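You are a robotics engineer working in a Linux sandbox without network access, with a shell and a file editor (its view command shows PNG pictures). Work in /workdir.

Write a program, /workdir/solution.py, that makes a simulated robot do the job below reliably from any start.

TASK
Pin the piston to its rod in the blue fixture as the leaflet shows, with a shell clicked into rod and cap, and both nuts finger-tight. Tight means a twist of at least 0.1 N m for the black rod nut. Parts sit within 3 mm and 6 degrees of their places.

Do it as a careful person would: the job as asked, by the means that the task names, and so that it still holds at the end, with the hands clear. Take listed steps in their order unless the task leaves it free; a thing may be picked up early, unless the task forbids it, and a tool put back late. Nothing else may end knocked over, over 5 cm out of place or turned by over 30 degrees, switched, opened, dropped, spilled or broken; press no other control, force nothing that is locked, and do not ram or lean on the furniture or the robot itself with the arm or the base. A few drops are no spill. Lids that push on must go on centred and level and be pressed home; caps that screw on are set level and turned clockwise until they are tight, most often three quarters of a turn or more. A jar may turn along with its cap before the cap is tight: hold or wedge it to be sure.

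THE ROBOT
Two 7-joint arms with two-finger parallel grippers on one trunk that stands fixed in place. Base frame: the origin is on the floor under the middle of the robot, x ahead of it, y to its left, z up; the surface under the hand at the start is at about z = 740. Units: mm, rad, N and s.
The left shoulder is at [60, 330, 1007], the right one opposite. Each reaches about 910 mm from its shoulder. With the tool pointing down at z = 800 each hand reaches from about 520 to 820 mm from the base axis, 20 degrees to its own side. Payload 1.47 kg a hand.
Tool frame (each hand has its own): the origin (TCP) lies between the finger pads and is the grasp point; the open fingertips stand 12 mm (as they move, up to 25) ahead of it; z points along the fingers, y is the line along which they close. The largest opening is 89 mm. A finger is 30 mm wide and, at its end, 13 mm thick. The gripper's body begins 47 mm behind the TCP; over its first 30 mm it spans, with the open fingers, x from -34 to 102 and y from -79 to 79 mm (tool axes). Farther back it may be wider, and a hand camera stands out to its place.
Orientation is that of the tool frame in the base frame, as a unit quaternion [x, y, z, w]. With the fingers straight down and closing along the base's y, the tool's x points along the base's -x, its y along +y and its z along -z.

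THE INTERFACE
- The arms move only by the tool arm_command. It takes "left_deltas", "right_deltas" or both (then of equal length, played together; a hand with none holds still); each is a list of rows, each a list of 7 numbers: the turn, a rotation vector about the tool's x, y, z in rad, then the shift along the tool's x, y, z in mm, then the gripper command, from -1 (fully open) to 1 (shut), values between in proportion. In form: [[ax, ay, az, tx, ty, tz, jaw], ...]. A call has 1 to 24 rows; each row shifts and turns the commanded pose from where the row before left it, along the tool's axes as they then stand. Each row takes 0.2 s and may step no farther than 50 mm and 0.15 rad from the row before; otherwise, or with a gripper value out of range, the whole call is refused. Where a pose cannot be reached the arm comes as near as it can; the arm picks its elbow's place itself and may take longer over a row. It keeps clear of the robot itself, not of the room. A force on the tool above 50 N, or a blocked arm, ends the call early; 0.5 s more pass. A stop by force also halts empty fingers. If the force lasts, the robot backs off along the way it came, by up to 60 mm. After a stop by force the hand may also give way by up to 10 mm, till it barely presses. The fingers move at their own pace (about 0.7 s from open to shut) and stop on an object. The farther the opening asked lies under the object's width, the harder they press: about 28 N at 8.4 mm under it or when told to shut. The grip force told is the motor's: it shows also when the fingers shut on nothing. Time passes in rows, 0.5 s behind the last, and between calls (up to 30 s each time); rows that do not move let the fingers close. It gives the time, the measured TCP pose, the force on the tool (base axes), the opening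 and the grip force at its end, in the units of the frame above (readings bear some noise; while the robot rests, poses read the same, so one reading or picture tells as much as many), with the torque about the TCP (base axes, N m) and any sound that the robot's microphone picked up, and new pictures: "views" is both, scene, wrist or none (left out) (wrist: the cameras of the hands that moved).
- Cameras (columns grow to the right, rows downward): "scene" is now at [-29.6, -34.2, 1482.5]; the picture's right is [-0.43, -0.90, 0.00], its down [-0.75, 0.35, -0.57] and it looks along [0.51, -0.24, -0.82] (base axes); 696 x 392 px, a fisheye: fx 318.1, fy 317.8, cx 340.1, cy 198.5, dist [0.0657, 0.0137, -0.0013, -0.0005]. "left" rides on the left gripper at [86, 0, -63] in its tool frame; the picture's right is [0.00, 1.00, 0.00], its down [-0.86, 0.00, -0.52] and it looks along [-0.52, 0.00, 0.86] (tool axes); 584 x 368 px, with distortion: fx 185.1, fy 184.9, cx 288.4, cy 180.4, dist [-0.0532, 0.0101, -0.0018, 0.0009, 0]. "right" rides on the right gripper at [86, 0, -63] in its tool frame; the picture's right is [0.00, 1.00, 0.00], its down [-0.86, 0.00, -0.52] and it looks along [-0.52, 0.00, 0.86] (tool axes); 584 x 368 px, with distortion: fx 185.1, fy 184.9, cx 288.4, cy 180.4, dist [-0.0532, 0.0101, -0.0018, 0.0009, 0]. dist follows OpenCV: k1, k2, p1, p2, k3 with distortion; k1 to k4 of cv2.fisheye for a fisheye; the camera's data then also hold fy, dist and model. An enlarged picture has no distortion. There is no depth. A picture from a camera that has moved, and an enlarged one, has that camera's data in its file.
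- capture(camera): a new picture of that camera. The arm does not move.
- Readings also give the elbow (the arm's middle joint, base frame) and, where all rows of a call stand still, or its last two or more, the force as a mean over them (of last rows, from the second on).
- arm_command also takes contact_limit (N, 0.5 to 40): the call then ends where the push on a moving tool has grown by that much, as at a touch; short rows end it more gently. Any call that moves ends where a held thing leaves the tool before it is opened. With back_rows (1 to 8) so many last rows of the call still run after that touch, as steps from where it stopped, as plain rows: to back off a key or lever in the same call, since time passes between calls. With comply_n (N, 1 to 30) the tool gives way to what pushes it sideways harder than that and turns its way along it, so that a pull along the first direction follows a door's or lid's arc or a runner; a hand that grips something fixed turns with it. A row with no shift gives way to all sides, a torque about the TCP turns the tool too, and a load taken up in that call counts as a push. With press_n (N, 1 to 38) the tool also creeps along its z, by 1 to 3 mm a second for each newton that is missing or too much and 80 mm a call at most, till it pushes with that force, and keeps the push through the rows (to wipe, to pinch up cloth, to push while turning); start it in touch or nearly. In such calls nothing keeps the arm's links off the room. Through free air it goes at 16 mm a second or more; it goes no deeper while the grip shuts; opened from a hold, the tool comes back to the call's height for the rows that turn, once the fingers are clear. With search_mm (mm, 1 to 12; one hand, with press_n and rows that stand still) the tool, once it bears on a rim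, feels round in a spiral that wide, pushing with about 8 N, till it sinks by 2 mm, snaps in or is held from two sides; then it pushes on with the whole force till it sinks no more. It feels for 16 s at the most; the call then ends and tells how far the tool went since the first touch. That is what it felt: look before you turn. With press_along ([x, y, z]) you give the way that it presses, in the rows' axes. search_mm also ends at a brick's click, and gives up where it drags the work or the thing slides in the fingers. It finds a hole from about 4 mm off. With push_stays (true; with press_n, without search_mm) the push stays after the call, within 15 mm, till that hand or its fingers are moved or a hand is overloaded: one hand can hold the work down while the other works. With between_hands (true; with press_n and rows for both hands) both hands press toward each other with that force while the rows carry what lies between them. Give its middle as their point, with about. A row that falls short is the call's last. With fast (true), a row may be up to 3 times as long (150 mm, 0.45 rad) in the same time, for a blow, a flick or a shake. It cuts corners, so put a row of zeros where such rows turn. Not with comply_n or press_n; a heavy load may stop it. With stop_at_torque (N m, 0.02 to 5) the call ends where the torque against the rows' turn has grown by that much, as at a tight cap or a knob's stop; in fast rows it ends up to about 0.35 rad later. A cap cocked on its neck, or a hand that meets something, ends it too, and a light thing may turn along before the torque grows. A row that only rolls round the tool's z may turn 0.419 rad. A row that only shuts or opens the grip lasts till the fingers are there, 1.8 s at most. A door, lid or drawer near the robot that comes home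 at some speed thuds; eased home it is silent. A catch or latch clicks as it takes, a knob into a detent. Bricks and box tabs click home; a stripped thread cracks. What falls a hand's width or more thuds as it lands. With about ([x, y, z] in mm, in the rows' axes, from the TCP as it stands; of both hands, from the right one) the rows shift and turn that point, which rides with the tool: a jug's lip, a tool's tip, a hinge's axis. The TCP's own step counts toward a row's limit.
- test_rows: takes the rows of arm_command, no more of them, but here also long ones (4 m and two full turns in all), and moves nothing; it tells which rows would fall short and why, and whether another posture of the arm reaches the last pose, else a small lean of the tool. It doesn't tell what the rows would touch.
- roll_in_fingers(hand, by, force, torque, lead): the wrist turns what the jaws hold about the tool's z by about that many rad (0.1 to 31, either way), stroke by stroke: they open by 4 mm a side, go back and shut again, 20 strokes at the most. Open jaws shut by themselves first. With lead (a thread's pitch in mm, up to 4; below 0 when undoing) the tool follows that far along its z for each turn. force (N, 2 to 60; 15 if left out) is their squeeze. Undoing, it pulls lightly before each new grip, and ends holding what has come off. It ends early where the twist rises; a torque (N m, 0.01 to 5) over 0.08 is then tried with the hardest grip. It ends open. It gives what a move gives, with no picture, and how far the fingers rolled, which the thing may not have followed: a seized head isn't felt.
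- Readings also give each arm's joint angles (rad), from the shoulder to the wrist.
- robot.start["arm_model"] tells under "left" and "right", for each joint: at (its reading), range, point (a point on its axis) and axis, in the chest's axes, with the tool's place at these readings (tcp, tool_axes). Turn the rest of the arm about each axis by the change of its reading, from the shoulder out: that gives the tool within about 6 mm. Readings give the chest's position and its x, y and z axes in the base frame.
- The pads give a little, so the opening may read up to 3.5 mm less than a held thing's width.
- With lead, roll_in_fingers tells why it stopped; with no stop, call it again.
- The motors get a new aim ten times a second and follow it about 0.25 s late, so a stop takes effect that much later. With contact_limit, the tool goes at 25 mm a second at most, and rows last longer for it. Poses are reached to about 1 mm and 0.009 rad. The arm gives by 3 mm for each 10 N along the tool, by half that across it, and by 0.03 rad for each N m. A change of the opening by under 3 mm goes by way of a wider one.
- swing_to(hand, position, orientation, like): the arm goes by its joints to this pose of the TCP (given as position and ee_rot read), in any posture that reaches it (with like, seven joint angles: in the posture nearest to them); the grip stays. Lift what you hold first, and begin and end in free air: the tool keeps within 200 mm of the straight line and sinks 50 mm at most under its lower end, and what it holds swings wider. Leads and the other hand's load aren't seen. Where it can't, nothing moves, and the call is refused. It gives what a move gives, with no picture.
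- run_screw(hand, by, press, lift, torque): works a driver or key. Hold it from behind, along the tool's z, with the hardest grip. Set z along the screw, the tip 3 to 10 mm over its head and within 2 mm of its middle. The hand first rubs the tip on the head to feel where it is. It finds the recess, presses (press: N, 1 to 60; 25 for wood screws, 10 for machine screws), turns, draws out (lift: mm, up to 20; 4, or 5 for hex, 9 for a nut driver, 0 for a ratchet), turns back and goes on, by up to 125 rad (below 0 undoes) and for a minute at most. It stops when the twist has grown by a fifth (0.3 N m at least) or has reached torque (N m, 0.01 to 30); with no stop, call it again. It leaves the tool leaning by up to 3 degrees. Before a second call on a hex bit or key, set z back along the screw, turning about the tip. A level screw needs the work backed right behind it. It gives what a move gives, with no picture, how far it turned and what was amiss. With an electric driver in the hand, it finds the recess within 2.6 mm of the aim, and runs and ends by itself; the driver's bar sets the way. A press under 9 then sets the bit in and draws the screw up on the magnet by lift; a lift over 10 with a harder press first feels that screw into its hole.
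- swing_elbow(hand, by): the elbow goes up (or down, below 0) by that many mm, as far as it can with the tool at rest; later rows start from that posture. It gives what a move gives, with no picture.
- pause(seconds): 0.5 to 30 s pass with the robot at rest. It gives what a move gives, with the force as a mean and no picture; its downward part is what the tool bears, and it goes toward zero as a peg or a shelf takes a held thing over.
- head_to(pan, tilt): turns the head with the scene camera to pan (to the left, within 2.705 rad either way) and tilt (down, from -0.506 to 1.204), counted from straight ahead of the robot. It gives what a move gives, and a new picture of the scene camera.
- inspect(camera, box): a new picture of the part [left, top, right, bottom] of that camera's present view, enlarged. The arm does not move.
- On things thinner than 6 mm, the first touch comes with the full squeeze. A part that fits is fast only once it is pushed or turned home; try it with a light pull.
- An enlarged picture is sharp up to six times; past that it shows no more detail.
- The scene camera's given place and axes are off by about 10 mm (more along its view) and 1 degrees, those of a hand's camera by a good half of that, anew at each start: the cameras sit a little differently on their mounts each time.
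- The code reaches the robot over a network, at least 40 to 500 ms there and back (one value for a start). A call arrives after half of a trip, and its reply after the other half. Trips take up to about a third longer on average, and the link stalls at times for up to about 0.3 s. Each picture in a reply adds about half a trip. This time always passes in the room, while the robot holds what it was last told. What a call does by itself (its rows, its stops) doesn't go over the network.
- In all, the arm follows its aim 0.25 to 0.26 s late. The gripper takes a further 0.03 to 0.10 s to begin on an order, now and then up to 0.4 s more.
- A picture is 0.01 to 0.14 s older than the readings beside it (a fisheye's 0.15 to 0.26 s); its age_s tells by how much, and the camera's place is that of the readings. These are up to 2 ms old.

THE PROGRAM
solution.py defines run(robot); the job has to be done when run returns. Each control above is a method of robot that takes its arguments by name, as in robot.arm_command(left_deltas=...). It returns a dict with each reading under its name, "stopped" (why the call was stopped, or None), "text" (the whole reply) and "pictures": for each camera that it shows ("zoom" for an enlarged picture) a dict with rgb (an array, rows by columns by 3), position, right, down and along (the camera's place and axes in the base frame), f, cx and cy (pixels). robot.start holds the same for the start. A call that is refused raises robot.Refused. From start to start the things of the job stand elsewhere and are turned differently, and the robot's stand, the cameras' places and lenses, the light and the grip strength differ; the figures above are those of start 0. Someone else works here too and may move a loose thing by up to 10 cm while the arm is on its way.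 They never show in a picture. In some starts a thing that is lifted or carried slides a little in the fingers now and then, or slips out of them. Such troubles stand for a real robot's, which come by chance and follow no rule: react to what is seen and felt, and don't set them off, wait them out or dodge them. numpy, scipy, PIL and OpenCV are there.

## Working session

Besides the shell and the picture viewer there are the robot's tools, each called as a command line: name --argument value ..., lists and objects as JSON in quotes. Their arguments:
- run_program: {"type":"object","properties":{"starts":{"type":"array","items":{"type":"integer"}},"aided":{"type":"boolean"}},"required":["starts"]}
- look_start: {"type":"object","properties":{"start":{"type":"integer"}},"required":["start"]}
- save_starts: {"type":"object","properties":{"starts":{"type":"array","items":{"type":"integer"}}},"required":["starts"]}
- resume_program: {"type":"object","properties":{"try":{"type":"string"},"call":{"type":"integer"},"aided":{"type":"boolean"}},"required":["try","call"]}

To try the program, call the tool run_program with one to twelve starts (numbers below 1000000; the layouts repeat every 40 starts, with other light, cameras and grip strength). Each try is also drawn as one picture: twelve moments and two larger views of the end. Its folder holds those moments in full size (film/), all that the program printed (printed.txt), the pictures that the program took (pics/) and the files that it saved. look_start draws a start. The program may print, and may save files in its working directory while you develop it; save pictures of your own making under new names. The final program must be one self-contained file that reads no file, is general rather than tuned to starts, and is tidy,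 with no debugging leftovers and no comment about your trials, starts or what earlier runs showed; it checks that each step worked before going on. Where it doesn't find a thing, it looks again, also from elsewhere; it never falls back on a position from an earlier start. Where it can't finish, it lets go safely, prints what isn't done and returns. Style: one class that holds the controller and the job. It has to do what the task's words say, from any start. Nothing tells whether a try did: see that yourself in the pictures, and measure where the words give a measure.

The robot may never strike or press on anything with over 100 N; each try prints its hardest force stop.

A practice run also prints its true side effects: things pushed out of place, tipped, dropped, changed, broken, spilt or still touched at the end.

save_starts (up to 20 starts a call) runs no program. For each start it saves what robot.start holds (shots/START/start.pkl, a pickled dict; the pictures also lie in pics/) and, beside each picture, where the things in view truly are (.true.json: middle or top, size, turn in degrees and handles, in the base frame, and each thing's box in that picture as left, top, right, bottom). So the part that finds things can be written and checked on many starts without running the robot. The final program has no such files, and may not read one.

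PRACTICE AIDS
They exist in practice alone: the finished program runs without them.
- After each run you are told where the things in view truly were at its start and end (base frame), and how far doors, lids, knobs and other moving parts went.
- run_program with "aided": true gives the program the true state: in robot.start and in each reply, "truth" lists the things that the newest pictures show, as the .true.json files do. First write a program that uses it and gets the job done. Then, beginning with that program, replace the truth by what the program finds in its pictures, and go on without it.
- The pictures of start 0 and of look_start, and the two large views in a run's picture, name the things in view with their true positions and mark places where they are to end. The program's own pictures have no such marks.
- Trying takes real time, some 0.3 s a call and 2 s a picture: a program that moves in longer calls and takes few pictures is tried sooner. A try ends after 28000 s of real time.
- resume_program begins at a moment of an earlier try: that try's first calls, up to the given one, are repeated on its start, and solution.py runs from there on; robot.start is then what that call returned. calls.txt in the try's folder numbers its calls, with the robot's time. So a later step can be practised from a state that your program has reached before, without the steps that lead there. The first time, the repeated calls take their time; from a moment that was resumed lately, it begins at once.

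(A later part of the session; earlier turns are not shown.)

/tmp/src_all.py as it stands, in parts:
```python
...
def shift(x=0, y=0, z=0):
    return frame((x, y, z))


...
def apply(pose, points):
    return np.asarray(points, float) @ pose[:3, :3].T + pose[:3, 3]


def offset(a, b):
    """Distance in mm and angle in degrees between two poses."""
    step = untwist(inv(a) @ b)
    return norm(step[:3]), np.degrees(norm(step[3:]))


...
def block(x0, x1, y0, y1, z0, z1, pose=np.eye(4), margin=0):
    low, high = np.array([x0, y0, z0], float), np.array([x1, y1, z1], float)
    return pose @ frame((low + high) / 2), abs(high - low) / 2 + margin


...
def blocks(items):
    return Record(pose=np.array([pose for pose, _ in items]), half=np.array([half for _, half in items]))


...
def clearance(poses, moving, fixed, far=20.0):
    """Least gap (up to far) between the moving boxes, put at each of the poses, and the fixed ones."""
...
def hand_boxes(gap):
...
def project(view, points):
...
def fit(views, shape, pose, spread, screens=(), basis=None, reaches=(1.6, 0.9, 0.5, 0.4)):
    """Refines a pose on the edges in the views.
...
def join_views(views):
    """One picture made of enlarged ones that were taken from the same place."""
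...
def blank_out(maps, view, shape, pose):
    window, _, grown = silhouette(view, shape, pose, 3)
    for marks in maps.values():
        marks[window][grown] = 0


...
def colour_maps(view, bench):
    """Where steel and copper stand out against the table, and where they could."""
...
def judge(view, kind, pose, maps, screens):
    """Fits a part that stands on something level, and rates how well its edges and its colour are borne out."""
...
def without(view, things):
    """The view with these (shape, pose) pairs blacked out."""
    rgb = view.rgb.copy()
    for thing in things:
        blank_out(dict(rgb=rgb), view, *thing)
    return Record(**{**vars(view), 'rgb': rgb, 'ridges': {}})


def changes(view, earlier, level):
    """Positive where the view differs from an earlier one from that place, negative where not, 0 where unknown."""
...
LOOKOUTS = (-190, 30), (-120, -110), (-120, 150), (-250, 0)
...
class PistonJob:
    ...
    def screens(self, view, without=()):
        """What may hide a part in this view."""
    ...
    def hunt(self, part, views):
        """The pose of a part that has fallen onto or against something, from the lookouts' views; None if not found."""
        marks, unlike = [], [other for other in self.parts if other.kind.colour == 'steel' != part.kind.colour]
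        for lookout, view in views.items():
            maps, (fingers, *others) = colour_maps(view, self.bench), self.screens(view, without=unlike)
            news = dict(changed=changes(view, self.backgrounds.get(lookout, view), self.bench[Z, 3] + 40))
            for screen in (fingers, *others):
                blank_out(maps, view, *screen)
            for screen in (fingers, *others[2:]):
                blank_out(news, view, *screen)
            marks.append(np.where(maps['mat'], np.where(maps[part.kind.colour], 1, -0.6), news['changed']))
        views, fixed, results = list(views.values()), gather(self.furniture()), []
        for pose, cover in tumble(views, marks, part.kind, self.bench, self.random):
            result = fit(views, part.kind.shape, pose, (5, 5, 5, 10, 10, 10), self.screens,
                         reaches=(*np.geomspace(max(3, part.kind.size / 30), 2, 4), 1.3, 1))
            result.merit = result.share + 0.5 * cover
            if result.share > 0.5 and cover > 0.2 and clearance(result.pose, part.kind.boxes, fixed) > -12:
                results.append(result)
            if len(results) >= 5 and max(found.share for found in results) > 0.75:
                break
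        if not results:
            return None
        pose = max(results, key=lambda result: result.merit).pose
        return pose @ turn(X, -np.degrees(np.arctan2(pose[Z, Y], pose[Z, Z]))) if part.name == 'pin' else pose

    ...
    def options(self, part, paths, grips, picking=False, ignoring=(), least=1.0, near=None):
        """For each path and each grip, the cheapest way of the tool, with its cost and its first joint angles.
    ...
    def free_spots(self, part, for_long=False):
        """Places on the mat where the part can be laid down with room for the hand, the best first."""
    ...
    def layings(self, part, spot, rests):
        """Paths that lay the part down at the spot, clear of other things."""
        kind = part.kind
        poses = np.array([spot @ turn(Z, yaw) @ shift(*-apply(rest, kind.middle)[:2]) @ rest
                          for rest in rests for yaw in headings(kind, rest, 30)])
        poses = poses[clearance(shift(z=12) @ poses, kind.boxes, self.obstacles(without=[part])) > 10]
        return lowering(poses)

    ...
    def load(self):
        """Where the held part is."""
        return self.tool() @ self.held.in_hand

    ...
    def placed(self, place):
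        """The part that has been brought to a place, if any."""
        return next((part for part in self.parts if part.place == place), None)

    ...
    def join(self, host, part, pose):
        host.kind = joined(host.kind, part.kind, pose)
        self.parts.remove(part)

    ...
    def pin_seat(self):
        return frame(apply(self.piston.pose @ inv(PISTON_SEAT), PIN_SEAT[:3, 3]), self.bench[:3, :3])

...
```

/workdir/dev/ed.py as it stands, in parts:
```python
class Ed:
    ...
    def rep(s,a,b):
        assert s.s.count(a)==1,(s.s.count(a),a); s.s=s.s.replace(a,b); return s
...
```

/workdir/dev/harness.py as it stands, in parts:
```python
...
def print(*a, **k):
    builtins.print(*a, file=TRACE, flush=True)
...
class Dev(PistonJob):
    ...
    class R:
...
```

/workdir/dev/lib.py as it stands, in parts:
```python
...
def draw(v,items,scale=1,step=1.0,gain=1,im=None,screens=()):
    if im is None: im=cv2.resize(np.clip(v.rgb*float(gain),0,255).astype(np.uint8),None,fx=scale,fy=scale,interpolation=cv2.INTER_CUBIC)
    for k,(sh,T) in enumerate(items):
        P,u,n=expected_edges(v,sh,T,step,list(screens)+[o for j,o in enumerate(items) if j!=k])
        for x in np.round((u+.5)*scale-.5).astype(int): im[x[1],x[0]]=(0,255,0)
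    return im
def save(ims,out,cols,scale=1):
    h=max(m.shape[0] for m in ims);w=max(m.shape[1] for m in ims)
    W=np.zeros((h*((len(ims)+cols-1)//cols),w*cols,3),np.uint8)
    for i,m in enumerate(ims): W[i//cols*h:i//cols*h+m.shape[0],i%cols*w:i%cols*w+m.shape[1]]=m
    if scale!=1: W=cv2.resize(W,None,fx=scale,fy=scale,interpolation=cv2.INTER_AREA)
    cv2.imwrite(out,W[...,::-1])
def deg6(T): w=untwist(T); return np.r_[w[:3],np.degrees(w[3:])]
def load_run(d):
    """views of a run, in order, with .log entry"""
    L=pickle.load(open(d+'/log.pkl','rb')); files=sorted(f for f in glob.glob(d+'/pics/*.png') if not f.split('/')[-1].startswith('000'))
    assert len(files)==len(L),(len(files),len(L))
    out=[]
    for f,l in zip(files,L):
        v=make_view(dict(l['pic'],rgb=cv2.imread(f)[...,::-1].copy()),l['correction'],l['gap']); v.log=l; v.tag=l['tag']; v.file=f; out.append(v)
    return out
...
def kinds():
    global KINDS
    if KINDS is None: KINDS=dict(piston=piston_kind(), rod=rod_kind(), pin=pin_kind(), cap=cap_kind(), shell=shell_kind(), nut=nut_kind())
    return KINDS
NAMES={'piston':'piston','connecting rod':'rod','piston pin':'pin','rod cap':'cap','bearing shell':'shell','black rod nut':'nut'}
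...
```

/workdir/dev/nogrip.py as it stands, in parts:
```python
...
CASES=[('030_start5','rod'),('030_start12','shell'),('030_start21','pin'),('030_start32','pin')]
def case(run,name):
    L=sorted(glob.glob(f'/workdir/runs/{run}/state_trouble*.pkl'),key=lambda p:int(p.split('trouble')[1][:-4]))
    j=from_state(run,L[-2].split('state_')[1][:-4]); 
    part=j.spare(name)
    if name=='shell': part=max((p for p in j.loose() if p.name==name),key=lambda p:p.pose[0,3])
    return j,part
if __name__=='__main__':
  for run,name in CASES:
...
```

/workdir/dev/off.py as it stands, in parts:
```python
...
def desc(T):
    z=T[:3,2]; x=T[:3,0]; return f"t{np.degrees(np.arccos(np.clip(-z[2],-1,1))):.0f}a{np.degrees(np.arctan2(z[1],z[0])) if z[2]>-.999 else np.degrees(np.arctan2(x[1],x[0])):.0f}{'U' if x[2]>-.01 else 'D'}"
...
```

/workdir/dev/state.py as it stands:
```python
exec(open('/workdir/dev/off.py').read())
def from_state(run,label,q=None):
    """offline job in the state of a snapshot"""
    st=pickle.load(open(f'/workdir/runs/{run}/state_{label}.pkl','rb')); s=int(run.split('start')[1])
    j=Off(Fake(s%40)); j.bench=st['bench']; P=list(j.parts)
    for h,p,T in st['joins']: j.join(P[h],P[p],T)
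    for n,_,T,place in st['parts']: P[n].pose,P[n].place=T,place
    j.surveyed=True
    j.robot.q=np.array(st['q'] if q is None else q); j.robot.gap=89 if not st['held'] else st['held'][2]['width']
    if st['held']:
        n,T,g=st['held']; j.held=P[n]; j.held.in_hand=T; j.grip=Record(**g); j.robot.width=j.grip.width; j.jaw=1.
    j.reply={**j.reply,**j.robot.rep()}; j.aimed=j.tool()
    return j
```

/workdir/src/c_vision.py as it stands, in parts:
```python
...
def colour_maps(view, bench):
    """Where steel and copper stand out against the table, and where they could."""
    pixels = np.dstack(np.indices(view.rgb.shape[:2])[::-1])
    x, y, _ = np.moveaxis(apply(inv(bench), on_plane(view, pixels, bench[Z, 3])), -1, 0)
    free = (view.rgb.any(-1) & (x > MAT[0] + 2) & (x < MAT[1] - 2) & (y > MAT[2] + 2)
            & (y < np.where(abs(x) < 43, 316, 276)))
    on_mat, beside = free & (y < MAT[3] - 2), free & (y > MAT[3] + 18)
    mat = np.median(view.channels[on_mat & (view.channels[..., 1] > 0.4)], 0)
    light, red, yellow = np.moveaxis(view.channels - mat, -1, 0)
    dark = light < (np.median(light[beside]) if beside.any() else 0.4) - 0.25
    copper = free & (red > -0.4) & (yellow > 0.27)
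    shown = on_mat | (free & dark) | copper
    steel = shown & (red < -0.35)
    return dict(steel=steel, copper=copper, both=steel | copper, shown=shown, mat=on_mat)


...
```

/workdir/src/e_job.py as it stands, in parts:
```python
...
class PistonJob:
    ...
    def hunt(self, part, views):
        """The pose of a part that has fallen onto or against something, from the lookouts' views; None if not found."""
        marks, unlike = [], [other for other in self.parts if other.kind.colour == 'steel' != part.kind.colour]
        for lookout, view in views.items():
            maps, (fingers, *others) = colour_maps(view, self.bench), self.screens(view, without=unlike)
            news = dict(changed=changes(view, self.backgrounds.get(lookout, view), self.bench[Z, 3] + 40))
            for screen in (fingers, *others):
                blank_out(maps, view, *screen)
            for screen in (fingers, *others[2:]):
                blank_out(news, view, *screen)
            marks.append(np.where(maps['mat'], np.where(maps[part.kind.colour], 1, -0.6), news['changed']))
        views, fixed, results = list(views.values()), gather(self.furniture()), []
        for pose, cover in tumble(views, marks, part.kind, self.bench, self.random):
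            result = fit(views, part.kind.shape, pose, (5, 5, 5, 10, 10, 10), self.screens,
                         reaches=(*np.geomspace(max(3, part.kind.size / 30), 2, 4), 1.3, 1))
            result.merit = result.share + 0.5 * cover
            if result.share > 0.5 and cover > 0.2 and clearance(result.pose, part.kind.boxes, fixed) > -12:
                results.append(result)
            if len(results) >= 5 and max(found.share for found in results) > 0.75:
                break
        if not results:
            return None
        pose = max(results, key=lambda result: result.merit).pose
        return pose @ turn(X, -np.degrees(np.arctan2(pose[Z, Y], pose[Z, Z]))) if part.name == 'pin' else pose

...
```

View /tmp/m.png

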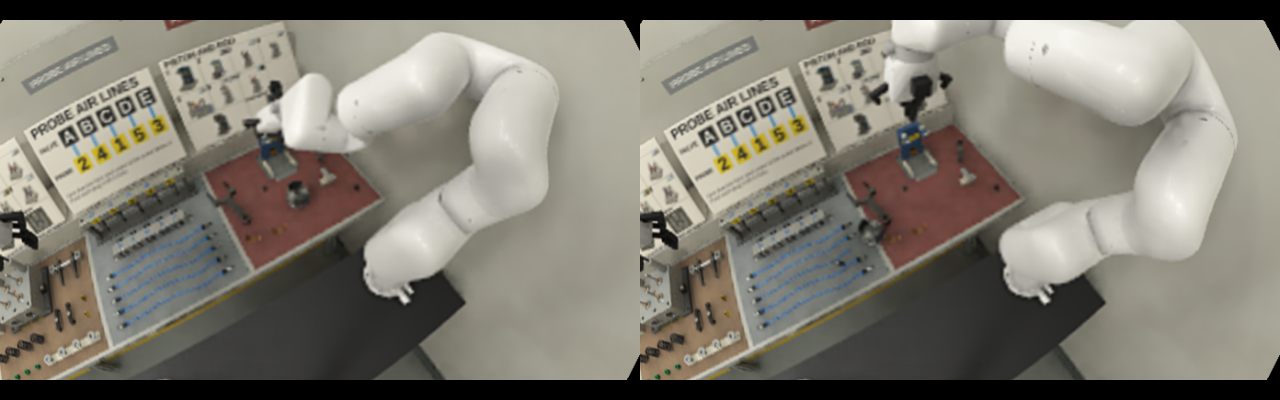

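```bash
cd /workdir; cat > /tmp/p3.py <<'E'
__name__='x'
exec(open('/workdir/dev/nogrip.py').read())
for run,name in CASES[2:]:
    j,pin=case(run,name); seat=j.pin_seat()@shift(-24)
    paths=np.array([[seat @ shift(-63, 0, 20), seat @ shift(-48), seat @ shift(-1)]])
    every=pin.kind.grips; puts=j.options(pin,paths,every)
    print(run,[(i,desc(puts.ways[0,i,-2]),round(puts.cost[0,i],1)) for i,g in enumerate(every) if g.name=='end' and np.isfinite(puts.cost[0,i])])
    for spot in j.free_spots(pin):
        L=j.layings(pin,spot,pin.kind.rests); th=j.options(pin,L,every).cost
        print('  ',apply(inv(j.bench),spot[:3,3]).round(),len(L),[(i,round(th[:,i].min(),1)) for i,g in enumerate(every) if g.name=='end' and np.isfinite(th[:,i].min())])
    for i,g in enumerate(every):
        if g.name=='end' and i<50: print(i, desc(g.pose), round(clearance((pin.kind.rests[0]@g.pose)[None],hand_boxes(g.opening),blocks([block(-500,500,-500,500,-100,0)]))[0],1),end='; ')
E
python3 /tmp/p3.py | sed 's/np.float64//g'
```

```text
030_start21 [(43, 't10a-0D', (6.9)), (45, 't15a-0D', (5.2)), (47, 't15a-0D', (5.2)), (49, 't20a-0D', (5.8)), (51, 't20a-0D', (3.8))]
   [-140.   -5.    0.] 6 [(40, (1.1)), (41, (0.6))]
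   [  10. -140.   -0.] 6 [(40, (3.2)), (41, (4.1))]
   [ 25. 145.   0.] 6 [(40, (0.6)), (41, (0.8))]
   [-80. 175.   0.] 6 [(40, (0.6)), (41, (0.5))]
40 t10a-0U 1.3; 41 t10a-0D 1.3; 42 t10a-0U 0.6; 43 t10a-0D 0.6; 44 t15a-0U -0.6; 45 t15a-0D -0.6; 46 t15a-0U -1.7; 47 t15a-0D -1.7; 48 t20a-0U -2.5; 49 t20a-0D -2.5; 030_start32 [(45, 't15a0D', (4.9)), (47, 't15a0D', (4.9)), (49, 't20a0D', (6.0)), (51, 't20a0D', (3.9))]
   [-80. 130.   0.] 6 [(40, (0.6)), (41, (0.4))]
   [-20. 145.   0.] 6 [(40, (0.4)), (41, (0.6))]
   [-140.   40.    0.] 6 [(40, (0.9)), (41, (0.4))]
   [ 40. 145.   0.] 6 [(40, (0.4)), (41, (0.8))]
40 t10a-0U 1.3; 41 t10a-0D 1.3; 42 t10a-0U 0.6; 43 t10a-0D 0.6; 44 t15a-0U -0.6; 45 t15a-0D -0.6; 46 t15a-0U -1.7; 47 t15a-0D -1.7; 48 t20a-0U -2.5; 49 t20a-0D -2.5; 
```

```bash
cd /workdir; cat dev/h1.py dev/cases.py; sed -n 1,40p dev/lib.py; ls runs/030_start2 runs/030_start2/pics | head -40
```

```text
exec(open('/workdir/dev/cases.py').read())
class J(PistonJob):
    def __init__(s,log):
        s.random=np.random.default_rng(0); s.bench=log['bench']; s.held=None; s.backgrounds={}
        s.parts=[Record(name=n,kind=kinds()[n],pose=T,place=pl,in_hand=None) for n,T,_,pl in log['parts']]
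_changes=changes
def changes(v,e,l): return _changes(v,e,l)*(v is not e)
ims=[]
for k in map(int,sys.argv[1:]):
    V,name=case(k); j=J(V[4].log); part=[p for p in j.parts if p.name==name and p.pose is None and not p.place]
    part=(part or [p for p in j.parts if p.name==name])[0]; part.pose=None
    old=J(V[0].log)
    if offset(V[0].camera,V[1].camera)[1]<3: j.backgrounds[0]=without(V[0],old.screens(V[0])[3:])
    _t=tumble
    def spy(views,marks,*a):
        global M,R; M=marks; R=[]
        for x in _t(views,marks,*a): R.append(x); yield x
    tumble=spy; t0=time.time(); T=j.hunt(part,dict(enumerate(V[1:5]))); tumble=_t
    print(k,name,f'{time.time()-t0:.1f}s',None if T is None else (apply(inv(j.bench)@T,part.kind.middle).round(),deg6(inv(j.bench)@T)[3:].round()),[(apply(inv(j.bench),t['centre']).round().tolist(),t['yaw'],t['tilt']) for v in V[1:2] for t in v.log['truth'] if NAMES.get(t['name'])==name])
    for P,c in R[:5]:
        r=fit(V[1:5],part.kind.shape,P,(5,5,5,10,10,10),j.screens,reaches=(*np.geomspace(max(3, part.kind.size / 30), 2, 4), 1.3, 1))
        print('    ',apply(inv(j.bench)@P,part.kind.middle).round(),f'cover {c:.2f} share {r.share:.2f} n{r.count}',np.round(offset(P,r.pose)))
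    P=R[0][0] if T is None else T
    for v,m in list(zip(V[1:5],M))[:3]:
        c=project(v,apply(P,part.kind.middle)).astype(int); h=int(max(60,part.kind.size*1.1))
        a=draw(v,[(part.kind.shape,P)],step=1.5); b=np.repeat((m*120+128).astype(np.uint8)[...,None],3,2)
        for im in (a,b): ims.append(cv2.resize(cv2.getRectSubPix(im,(2*h,2*h),tuple(c.astype(float))),(240,240),interpolation=cv2.INTER_AREA))
save(ims,'/tmp/v.png',6)
exec(open('/workdir/dev/lib.py').read())
import os
def surveys(run):
    V=load_run('runs/'+run); out=[]; i=0
    while i<len(V):
        if V[i].tag=='over' and i+3<len(V) and all(v.tag=='over' for v in V[i:i+4]): out.append(V[i:i+4]); i+=4
        else: i+=1
    return out
CASES=(('028_start3',132,'rod'),('028_start17',135,'rod'),('028_start18',141,'rod'),('028_start14',257,'rod'),('028_start10',363,'pin'),('028_start34',193,'pin'),('028_start33',427,'nut'),('028_start6',560,'shell'),('027_start16',282,'rod'))
def case(k):
    f=f'/tmp/case{k}.pkl'
    if not os.path.exists(f):
        run,n,name=CASES[k]; S=surveys(run); b=S[0][0].log['bench']
        home=lambda s: norm(apply(inv(b),s[0].tool[:3,3])[:2]-(-130,30))<60
        before=[s for s in S if s[-1].log['n']<n and home(s)][-1]; after=[s for s in S if s[0].log['n']>n][:5]
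        J=[join_views(s) for s in [before]+after]
        for j in J: j.channels=None
        pickle.dump((J,name),open(f,'wb'))
    J,name=pickle.load(open(f,'rb'))
    for j in J: j.channels=colour_channels(j.rgb)
    return J,name
import sys,glob,pickle,json,time
open('/tmp/src_all.py','w').write(''.join(open(f).read() for f in sorted(glob.glob('/workdir/src/[a-z]_*.py')))); exec(compile(open('/tmp/src_all.py').read(),'/tmp/src_all.py','exec'))
np.set_printoptions(precision=2,suppress=True,linewidth=190)
def truth0(s):
    T={}
    for c in ['left','right','scene']:
        for t in json.load(open(f'/workdir/shots/{s%40}/pics/000_{c}.true.json'))['things']: T[(t['name'],tuple(t['centre']))]=t
    return list(T.values())
def bench0(s):
    p=[t for t in truth0(s) if t['name']=='piston pin'][0]['centre']; return shift(p[0]+140,p[1]+100.5,TABLE)
def start0(s): return pickle.load(open(f'/workdir/shots/{s}/start.pkl','rb'))
def draw(v,items,scale=1,step=1.0,gain=1,im=None,screens=()):
    if im is None: im=cv2.resize(np.clip(v.rgb*float(gain),0,255).astype(np.uint8),None,fx=scale,fy=scale,interpolation=cv2.INTER_CUBIC)
    for k,(sh,T) in enumerate(items):
        P,u,n=expected_edges(v,sh,T,step,list(screens)+[o for j,o in enumerate(items) if j!=k])
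        for x in np.round((u+.5)*scale-.5).astype(int): im[x[1],x[0]]=(0,255,0)
    return im
def save(ims,out,cols,scale=1):
    h=max(m.shape[0] for m in ims);w=max(m.shape[1] for m in ims)
    W=np.zeros((h*((len(ims)+cols-1)//cols),w*cols,3),np.uint8)
    for i,m in enumerate(ims): W[i//cols*h:i//cols*h+m.shape[0],i%cols*w:i%cols*w+m.shape[1]]=m
    if scale!=1: W=cv2.resize(W,None,fx=scale,fy=scale,interpolation=cv2.INTER_AREA)
    cv2.imwrite(out,W[...,::-1])
def deg6(T): w=untwist(T); return np.r_[w[:3],np.degrees(w[3:])]
def load_run(d):
    """views of a run, in order, with .log entry"""
    L=pickle.load(open(d+'/log.pkl','rb')); files=sorted(f for f in glob.glob(d+'/pics/*.png') if not f.split('/')[-1].startswith('000'))
    assert len(files)==len(L),(len(files),len(L))
    out=[]
    for f,l in zip(files,L):
        v=make_view(dict(l['pic'],rgb=cv2.imread(f)[...,::-1].copy()),l['correction'],l['gap']); v.log=l; v.tag=l['tag']; v.file=f; out.append(v)
    return out
KINDS=None
def kinds():
    global KINDS
    if KINDS is None: KINDS=dict(piston=piston_kind(), rod=rod_kind(), pin=pin_kind(), cap=cap_kind(), shell=shell_kind(), nut=nut_kind())
    return KINDS
NAMES={'piston':'piston','connecting rod':'rod','piston pin':'pin','rod cap':'cap','bearing shell':'shell','black rod nut':'nut'}
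def true_parts(things):
    out=[]
runs/030_start2:
calls.txt
film
film.png
hunt_122_0.pkl
hunt_150_0.pkl
hunt_180_0.pkl
log.pkl
pics
printed.txt
solution.py
state_make_room0.pkl
state_seat_piston0.pkl
state_trouble122.pkl
state_trouble150.pkl
state_trouble87.pkl
trace.txt

runs/030_start2/pics:
000_left.json
000_left.png
000_right.json
000_right.png
000_scene.json
000_scene.png
005_zoom.json
005_zoom.png
007_zoom.json
007_zoom.png
012_zoom.json
012_zoom.png
022_zoom.json
022_zoom.png
025_zoom.json
025_zoom.png
028_zoom.json
028_zoom.png
031_zoom.json
031_zoom.png
036_zoom.json
```

```bash
cd /workdir; cat > dev/h2.py <<'E'
exec(open('/workdir/dev/lib.py').read())
def overviews(run):
    V=load_run('runs/'+run); out=[]; i=0
    while i<len(V):
        if V[i].tag=='over' and i+4<len(V): out.append(V[i:i+5]); i+=5
        else: i+=1
    return out
class J(PistonJob):
    def __init__(s,log,joins=()):
        s.random=np.random.default_rng(0); s.bench=log['bench']; s.held=None; s.backgrounds={}
        s.parts=[Record(name=n,kind=kinds()[n],pose=T,place=pl,in_hand=None) for n,T,_,pl in log['parts']]
def hunt_case(run,call,number):
    H=pickle.load(open(f'/workdir/runs/{run}/hunt_{call}_{number}.pkl','rb')); S=overviews(run)
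    first=[join_views(s) for s in S[:4]]; now=[join_views(s) for s in [s for s in S if s[-1].log['n']<=call][-len(H['lookouts']):]]
    j=J(now[0].log); j.parts=[Record(number=i,name=n,kind=kinds()[n],pose=None,place=None,in_hand=None) for i,n in enumerate(('piston', 'rod', 'cap', 'pin', 'shell', 'shell', 'nut', 'nut'))]; P=list(j.parts)
    for h,p,T in H['joins']: j.join(P[h],P[p],T)
    for n,_,T,pl in H['parts']: P[n].pose,P[n].place=T,pl
    old=J(first[-1].log)
    for k,v in zip(LOOKOUTS,first): j.backgrounds[k]=without(v,old.screens(v)[3:])
    P[number].pose=None
    truth=[(apply(inv(j.bench),t['centre']).round().tolist(),t['yaw'],t['tilt']) for t in now[0].log['truth'] or [] if NAMES.get(t['name'])==P[number].name]
    return j,P[number],dict(zip(H['lookouts'],now)),truth
def show_hunt(j,part,views,top=6):
    global tumble
    _t=tumble; R=[]; M=[]
    def spy(views,marks,*a):
        M.extend(marks)
        for x in _t(views,marks,*a): R.append(x); yield x
    tumble=spy; t0=time.time(); T=j.hunt(part,views); tumble=_t; V=list(views.values())
    print(part.name,f'{time.time()-t0:.1f}s',None if T is None else (apply(inv(j.bench)@T,part.kind.middle).round(),deg6(inv(j.bench)@T)[3:].round()))
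    for P,c in R[:top]:
        r=fit(V,part.kind.shape,P,(5,5,5,10,10,10),j.screens,reaches=(*np.geomspace(max(3, part.kind.size / 30), 2, 4), 1.3, 1))
        print('    ',apply(inv(j.bench)@P,part.kind.middle).round(),P[:3,2].round(2),f'cover {c:.2f} share {r.share:.2f} n{r.count}',np.round(offset(P,r.pose)))
    P=R[0][0] if T is None else T; ims=[]
    for v,m in zip(V,M):
        c=project(v,apply(P,part.kind.middle)).astype(int); h=int(max(60,part.kind.size*1.1))
        a=draw(v,[(part.kind.shape,P)],step=1.5); b=np.repeat((m*120+128).astype(np.uint8)[...,None],3,2)
        for im in (v.rgb,a,b): ims.append(cv2.resize(cv2.getRectSubPix(im,(2*h,2*h),tuple(c.astype(float))),(250,250),interpolation=cv2.INTER_AREA))
    save(ims,'/tmp/v.png',6)
if __name__=='__main__':
    j,part,views,truth=hunt_case(sys.argv[1],int(sys.argv[2]),int(sys.argv[3])); print(truth); show_hunt(j,part,views)
E
python3 dev/h2.py 030_start2 122 0
```

```text
[([-134.0, 74.0, 34.0], -127.0, 99)]
piston 36.4s None
     [-137.   74.   31.] [ 0.81 -0.53 -0.23] cover 0.67 share 0.24 n2095 [4. 4.]
     [-137.   74.   28.] [ 0.84 -0.51 -0.21] cover 0.66 share 0.25 n2095 [3. 5.]
     [-138.   74.   25.] [ 0.84 -0.5  -0.21] cover 0.67 share 0.23 n2092 [6. 3.]
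     [-138.   75.   28.] [ 0.86 -0.47 -0.22] cover 0.66 share 0.26 n2070 [4. 6.]
     [-138.   74.   25.] [ 0.82 -0.5  -0.29] cover 0.67 share 0.25 n2452 [6. 7.]
     [-137.   74.   27.] [ 0.84 -0.5  -0.2 ] cover 0.67 share 0.25 n2095 [4. 4.]
```

View /tmp/v.png

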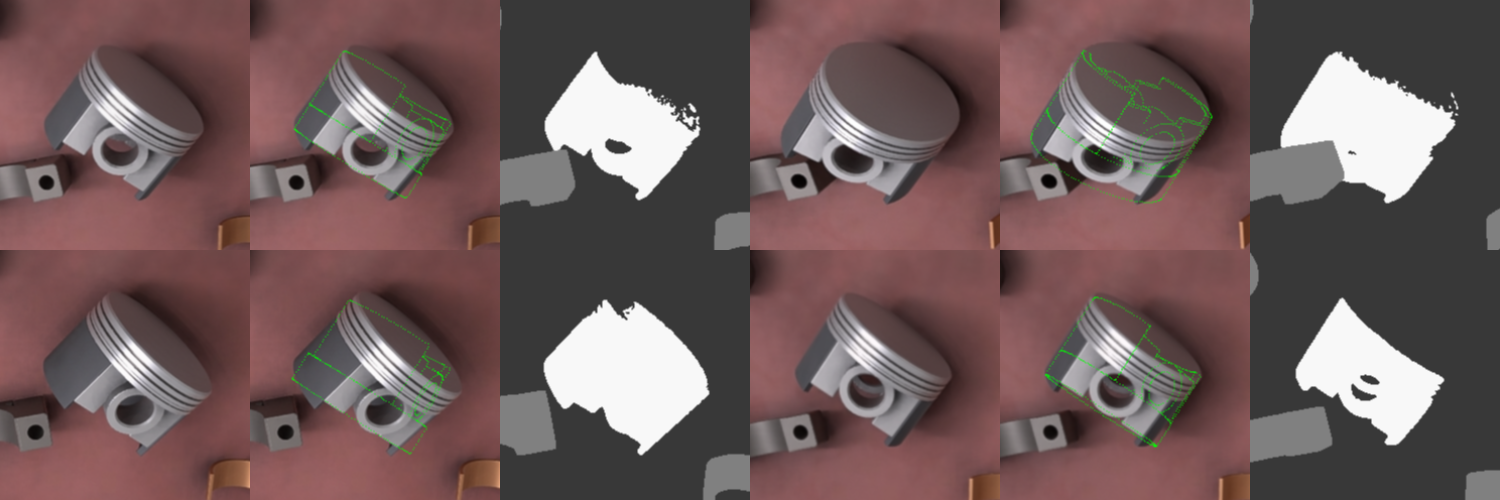

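```bash
cd /workdir; cat > /tmp/h.py <<'E'
__name__='x'
exec(open('/workdir/dev/h2.py').read())
j,part,views,truth=hunt_case('030_start2',122,0); ims=[]
for k,v in views.items():
    c=project(v,apply(j.bench,(-134,74,34))).astype(int); h=125
    m=colour_maps(v,j.bench); mat=np.median(v.channels[m['mat']&(v.channels[...,1]>.4)],0); d=v.channels-mat
    ch=changes(v,j.backgrounds[k],j.bench[2,3]+40)
    for im in (d[...,1]*250+128, d[...,0]*150+128, ch*120+128):
        ims.append(cv2.getRectSubPix(np.repeat(np.clip(im,0,255).astype(np.uint8)[...,None],3,2),(2*h,2*h),tuple(c.astype(float))))
    print(mat, np.percentile(d[m['mat']][:,1],[15,25,50,75,95]))
save(ims,'/tmp/v.png',6)
E
python3 /tmp/h.py
```

```text
[ 4.65  0.75 -0.01] [-0.66 -0.13 -0.02  0.02  0.06]
[ 4.74  0.73 -0.01] [-0.64 -0.16 -0.02  0.02  0.05]
[ 4.67  0.76 -0.  ] [-0.67 -0.14 -0.02  0.02  0.06]
[ 4.72  0.75 -0.01] [-0.65 -0.12 -0.02  0.02  0.06]
```

View /tmp/v.png

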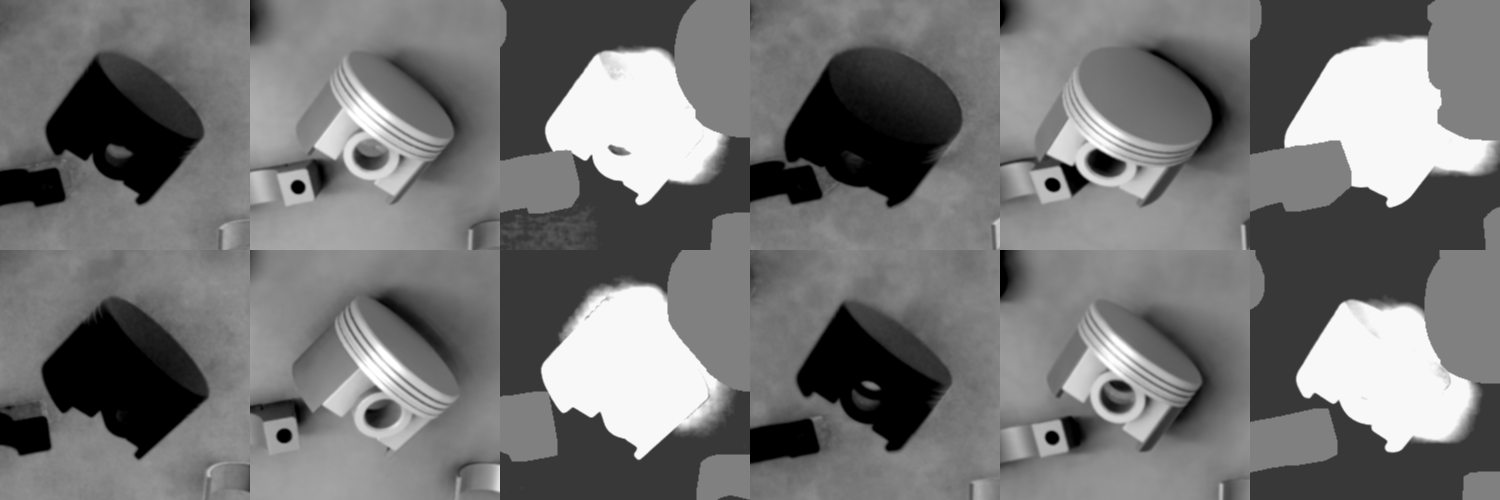

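```bash
cd /workdir; cat > /tmp/e.py <<'E'
exec(open('/workdir/dev/ed.py').read())
with Ed('c_vision.py') as e:
    e.rep('''    """Where steel and copper stand out against the table, and where they could."""''','''    """Where steel and copper stand out against the table, where they could, and how little each pixel is like mat."""''')
    e.rep("""    return dict(steel=steel, copper=copper, both=steel | copper, shown=shown, mat=on_mat)""",
"""    pale = np.clip(1.25 * np.minimum(light, 0) - 5 * red - 0.6, -0.6, 1)
    return dict(steel=steel, copper=copper, both=steel | copper, shown=shown, mat=on_mat, pale=pale)""")
with Ed('e_job.py') as e:
    e.rep("""            marks.append(np.where(maps['mat'], np.where(maps[part.kind.colour], 1, -0.6), news['changed']))""",
"""            on_mat = np.where(maps[part.kind.colour], 1, -0.6 if part.kind.colour == 'copper' else maps['pale'])
            marks.append(np.where(maps['mat'], on_mat, news['changed']))""")
E
python3 /tmp/e.py; (python3 dev/h2.py 030_start2 122 0; python3 dev/h2.py 030_start0 134 0; python3 dev/h2.py 030_start2 150 0) > /tmp/a.txt & python3 dev/h1.py 0 1 2 3 4 5 6 7 8 | grep -v "^    " > /tmp/b.txt; wait; cat /tmp/a.txt /tmp/b.txt
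```

```text
[([-134.0, 74.0, 34.0], -127.0, 99)]
piston 14.0s (array([-135.,   74.,   33.]), array([-114.,   26.,   90.]))
     [-136.   75.   30.] [-0.81  0.58 -0.1 ] cover 0.77 share 0.84 n2129 [5. 5.]
     [-134.   75.   35.] [-0.77  0.64 -0.07] cover 0.77 share 0.84 n2130 [ 1. 11.]
     [-135.   75.   36.] [-0.74  0.67 -0.11] cover 0.75 share 0.84 n2130 [ 2. 10.]
     [-138.   76.   25.] [-0.79  0.6  -0.13] cover 0.77 share 0.84 n2129 [9. 3.]
     [-138.   76.   29.] [-0.81  0.57 -0.14] cover 0.76 share 0.84 n2130 [6. 3.]
[([-93.0, -2.0, 37.0], 157.0, 90)]
piston 11.4s (array([-93.,  -0.,  35.]), array([ 86., -32., -31.]))
     [-92.  -1.  35.] [-0.72 -0.7   0.01] cover 0.82 share 0.84 n1531 [4. 9.]
     [-91.  -2.  35.] [-0.69 -0.73 -0.03] cover 0.81 share 0.84 n1531 [4. 4.]
     [-92.  -2.  35.] [-0.67 -0.74 -0.02] cover 0.81 share 0.84 n1532 [3. 3.]
     [-93.  -1.  34.] [-0.72 -0.69 -0.01] cover 0.82 share 0.61 n1785 [3. 7.]
     [-94.  -1.  34.] [-0.68 -0.73 -0.01] cover 0.83 share 0.84 n1530 [2. 4.]
[([-134.0, 74.0, 34.0], -127.0, 99)]
piston 11.7s (array([-136.,   74.,   33.]), array([-23., -99., -37.]))
     [-137.   75.   28.] [-0.82  0.56 -0.09] cover 0.76 share 0.87 n2124 [ 7. 11.]
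     [-136.   76.   33.] [-0.79  0.6  -0.09] cover 0.77 share 0.87 n2118 [2. 7.]
     [-136.   75.   34.] [-0.76  0.65 -0.06] cover 0.78 share 0.87 n2118 [1. 8.]
     [-136.   76.   34.] [-0.81  0.57 -0.12] cover 0.74 share 0.87 n2123 [3. 5.]
     [-137.   76.   30.] [-0.78  0.61 -0.13] cover 0.75 share 0.65 n2039 [4. 2.]
0 rod 47.6s (array([107.,  87.,  72.]), array([12., 39., -5.])) [([108.0, 88.0, 74.0], -98.0, 41)]
1 rod 10.6s (array([46., 99., 44.]), array([-19.,  64.,  -2.])) [([45.0, 97.0, 45.0], -82.0, 67)]
2 rod 33.9s None [([70.0, 76.0, 54.0], -100.0, 60)]
3 rod 15.6s (array([ 22.,  -1., 119.]), array([  6.,  17., -30.])) [([21.0, -1.0, 120.0], 59.0, 18)]
4 pin 30.4s None [([-112.0, -220.0, 4.0], -90.0, 90)]
5 pin 8.6s (array([-119., -101.,   22.]), array([ 2., 30., -7.])) [([-119.0, -100.0, 23.0], -101.0, 58)]
6 nut 26.3s None [([-236.0, 57.0, 6.0], 139.0, 0), ([-33.0, 32.0, 10.0], -30.0, 0)]Traceback (most recent call last):
  File "/workdir/dev/h1.py", line 18, in <module>
    tumble=spy; t0=time.time(); T=j.hunt(part,dict(enumerate(V[1:5]))); tumble=_t
                                  ~~~~~~^^^^^^^^^^^^^^^^^^^^^^^^^^^^^^
  File "/tmp/src_all.py", line 1375, in hunt
    maps, (fingers, *others) = colour_maps(view, self.bench), self.screens(view, without=unlike)
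                                                              ~~~~~~~~~~~~^^^^^^^^^^^^^^^^^^^^^^
  File "/tmp/src_all.py", line 1269, in screens
    if pose is not None and part not in without:
                            ^^^^^^^^^^^^^^^^^^^
ValueError: The truth value of an array with more than one element is ambiguous. Use a.any() or a.all()
```

```bash
cd /workdir; cat > /tmp/h.py <<'E'
__name__='x'
exec(open('/workdir/dev/h2.py').read())
j,part,views,truth=hunt_case('030_start4',455,2); ims=[]
S=overviews('030_start4'); before=[s for s in S if s[-1].log['n']<420][-1][0].log['parts']; T=[p for p in before if p[0]=='cap'][0][1]
print([(p.name,p.place,None if p.pose is None else deg6(inv(j.bench)@p.pose).round()) for p in j.parts], deg6(inv(j.bench)@T))
shell=j.placed('cap')
for k,v in views.items():
    out=[]
    for colour,wo in (('steel',[]),('both',[]),('both',[shell]),('steel',[shell])):
        maps,screens=colour_maps(v,j.bench),j.screens(v,without=[part,*wo])
        for s in screens: blank_out(maps,v,*s)
        r=judge(v,Record(**{**vars(part.kind),'colour':colour}),T,maps,screens); out.append(f'{r.share:.2f} {r.merit:.2f} n{r.count}')
    print(out)
    c=project(v,T[:3,3]).astype(int); h=90
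    for im in (v.rgb,draw(v,[(part.kind.shape,T)],step=1.5)): ims.append(cv2.resize(cv2.getRectSubPix(im,(2*h,2*h),tuple(c.astype(float))),(360,360)))
save(ims,'/tmp/v.png',4)
E
python3 /tmp/h.py
```

```text
[('piston', 'at the stop', array([ 0.,  0.,  4., -0., -0., -0.])), ('rod', 'on the arms', array([ -0.,   0., 154.,   0.,  -0.,  -1.])), ('cap', None, None), ('pin', 'in the bore', array([ 1.,  0., 31., -0.,  0.,  0.])), ('shell', 'cap', array([-79., 225.,  35.,   0.,  -0., 101.])), ('nut', None, array([-202.,   41.,    0.,    0.,    0.,   18.])), ('nut', None, array([-132.,   25.,    0.,    0.,    0.,   47.]))] [-78.46 224.5   28.16   0.    -0.   100.84]
['0.84 0.27 n346', '0.84 0.29 n346', '0.86 0.55 n409', '0.86 0.25 n409']
['0.84 0.22 n346', '0.84 0.28 n346', '0.81 0.42 n410', '0.81 0.19 n410']
['0.83 0.48 n382', '0.83 0.48 n382', '0.82 0.69 n446', '0.82 0.35 n446']
['0.76 0.24 n378', '0.76 0.26 n378', '0.79 0.48 n442', '0.79 0.22 n442']
```

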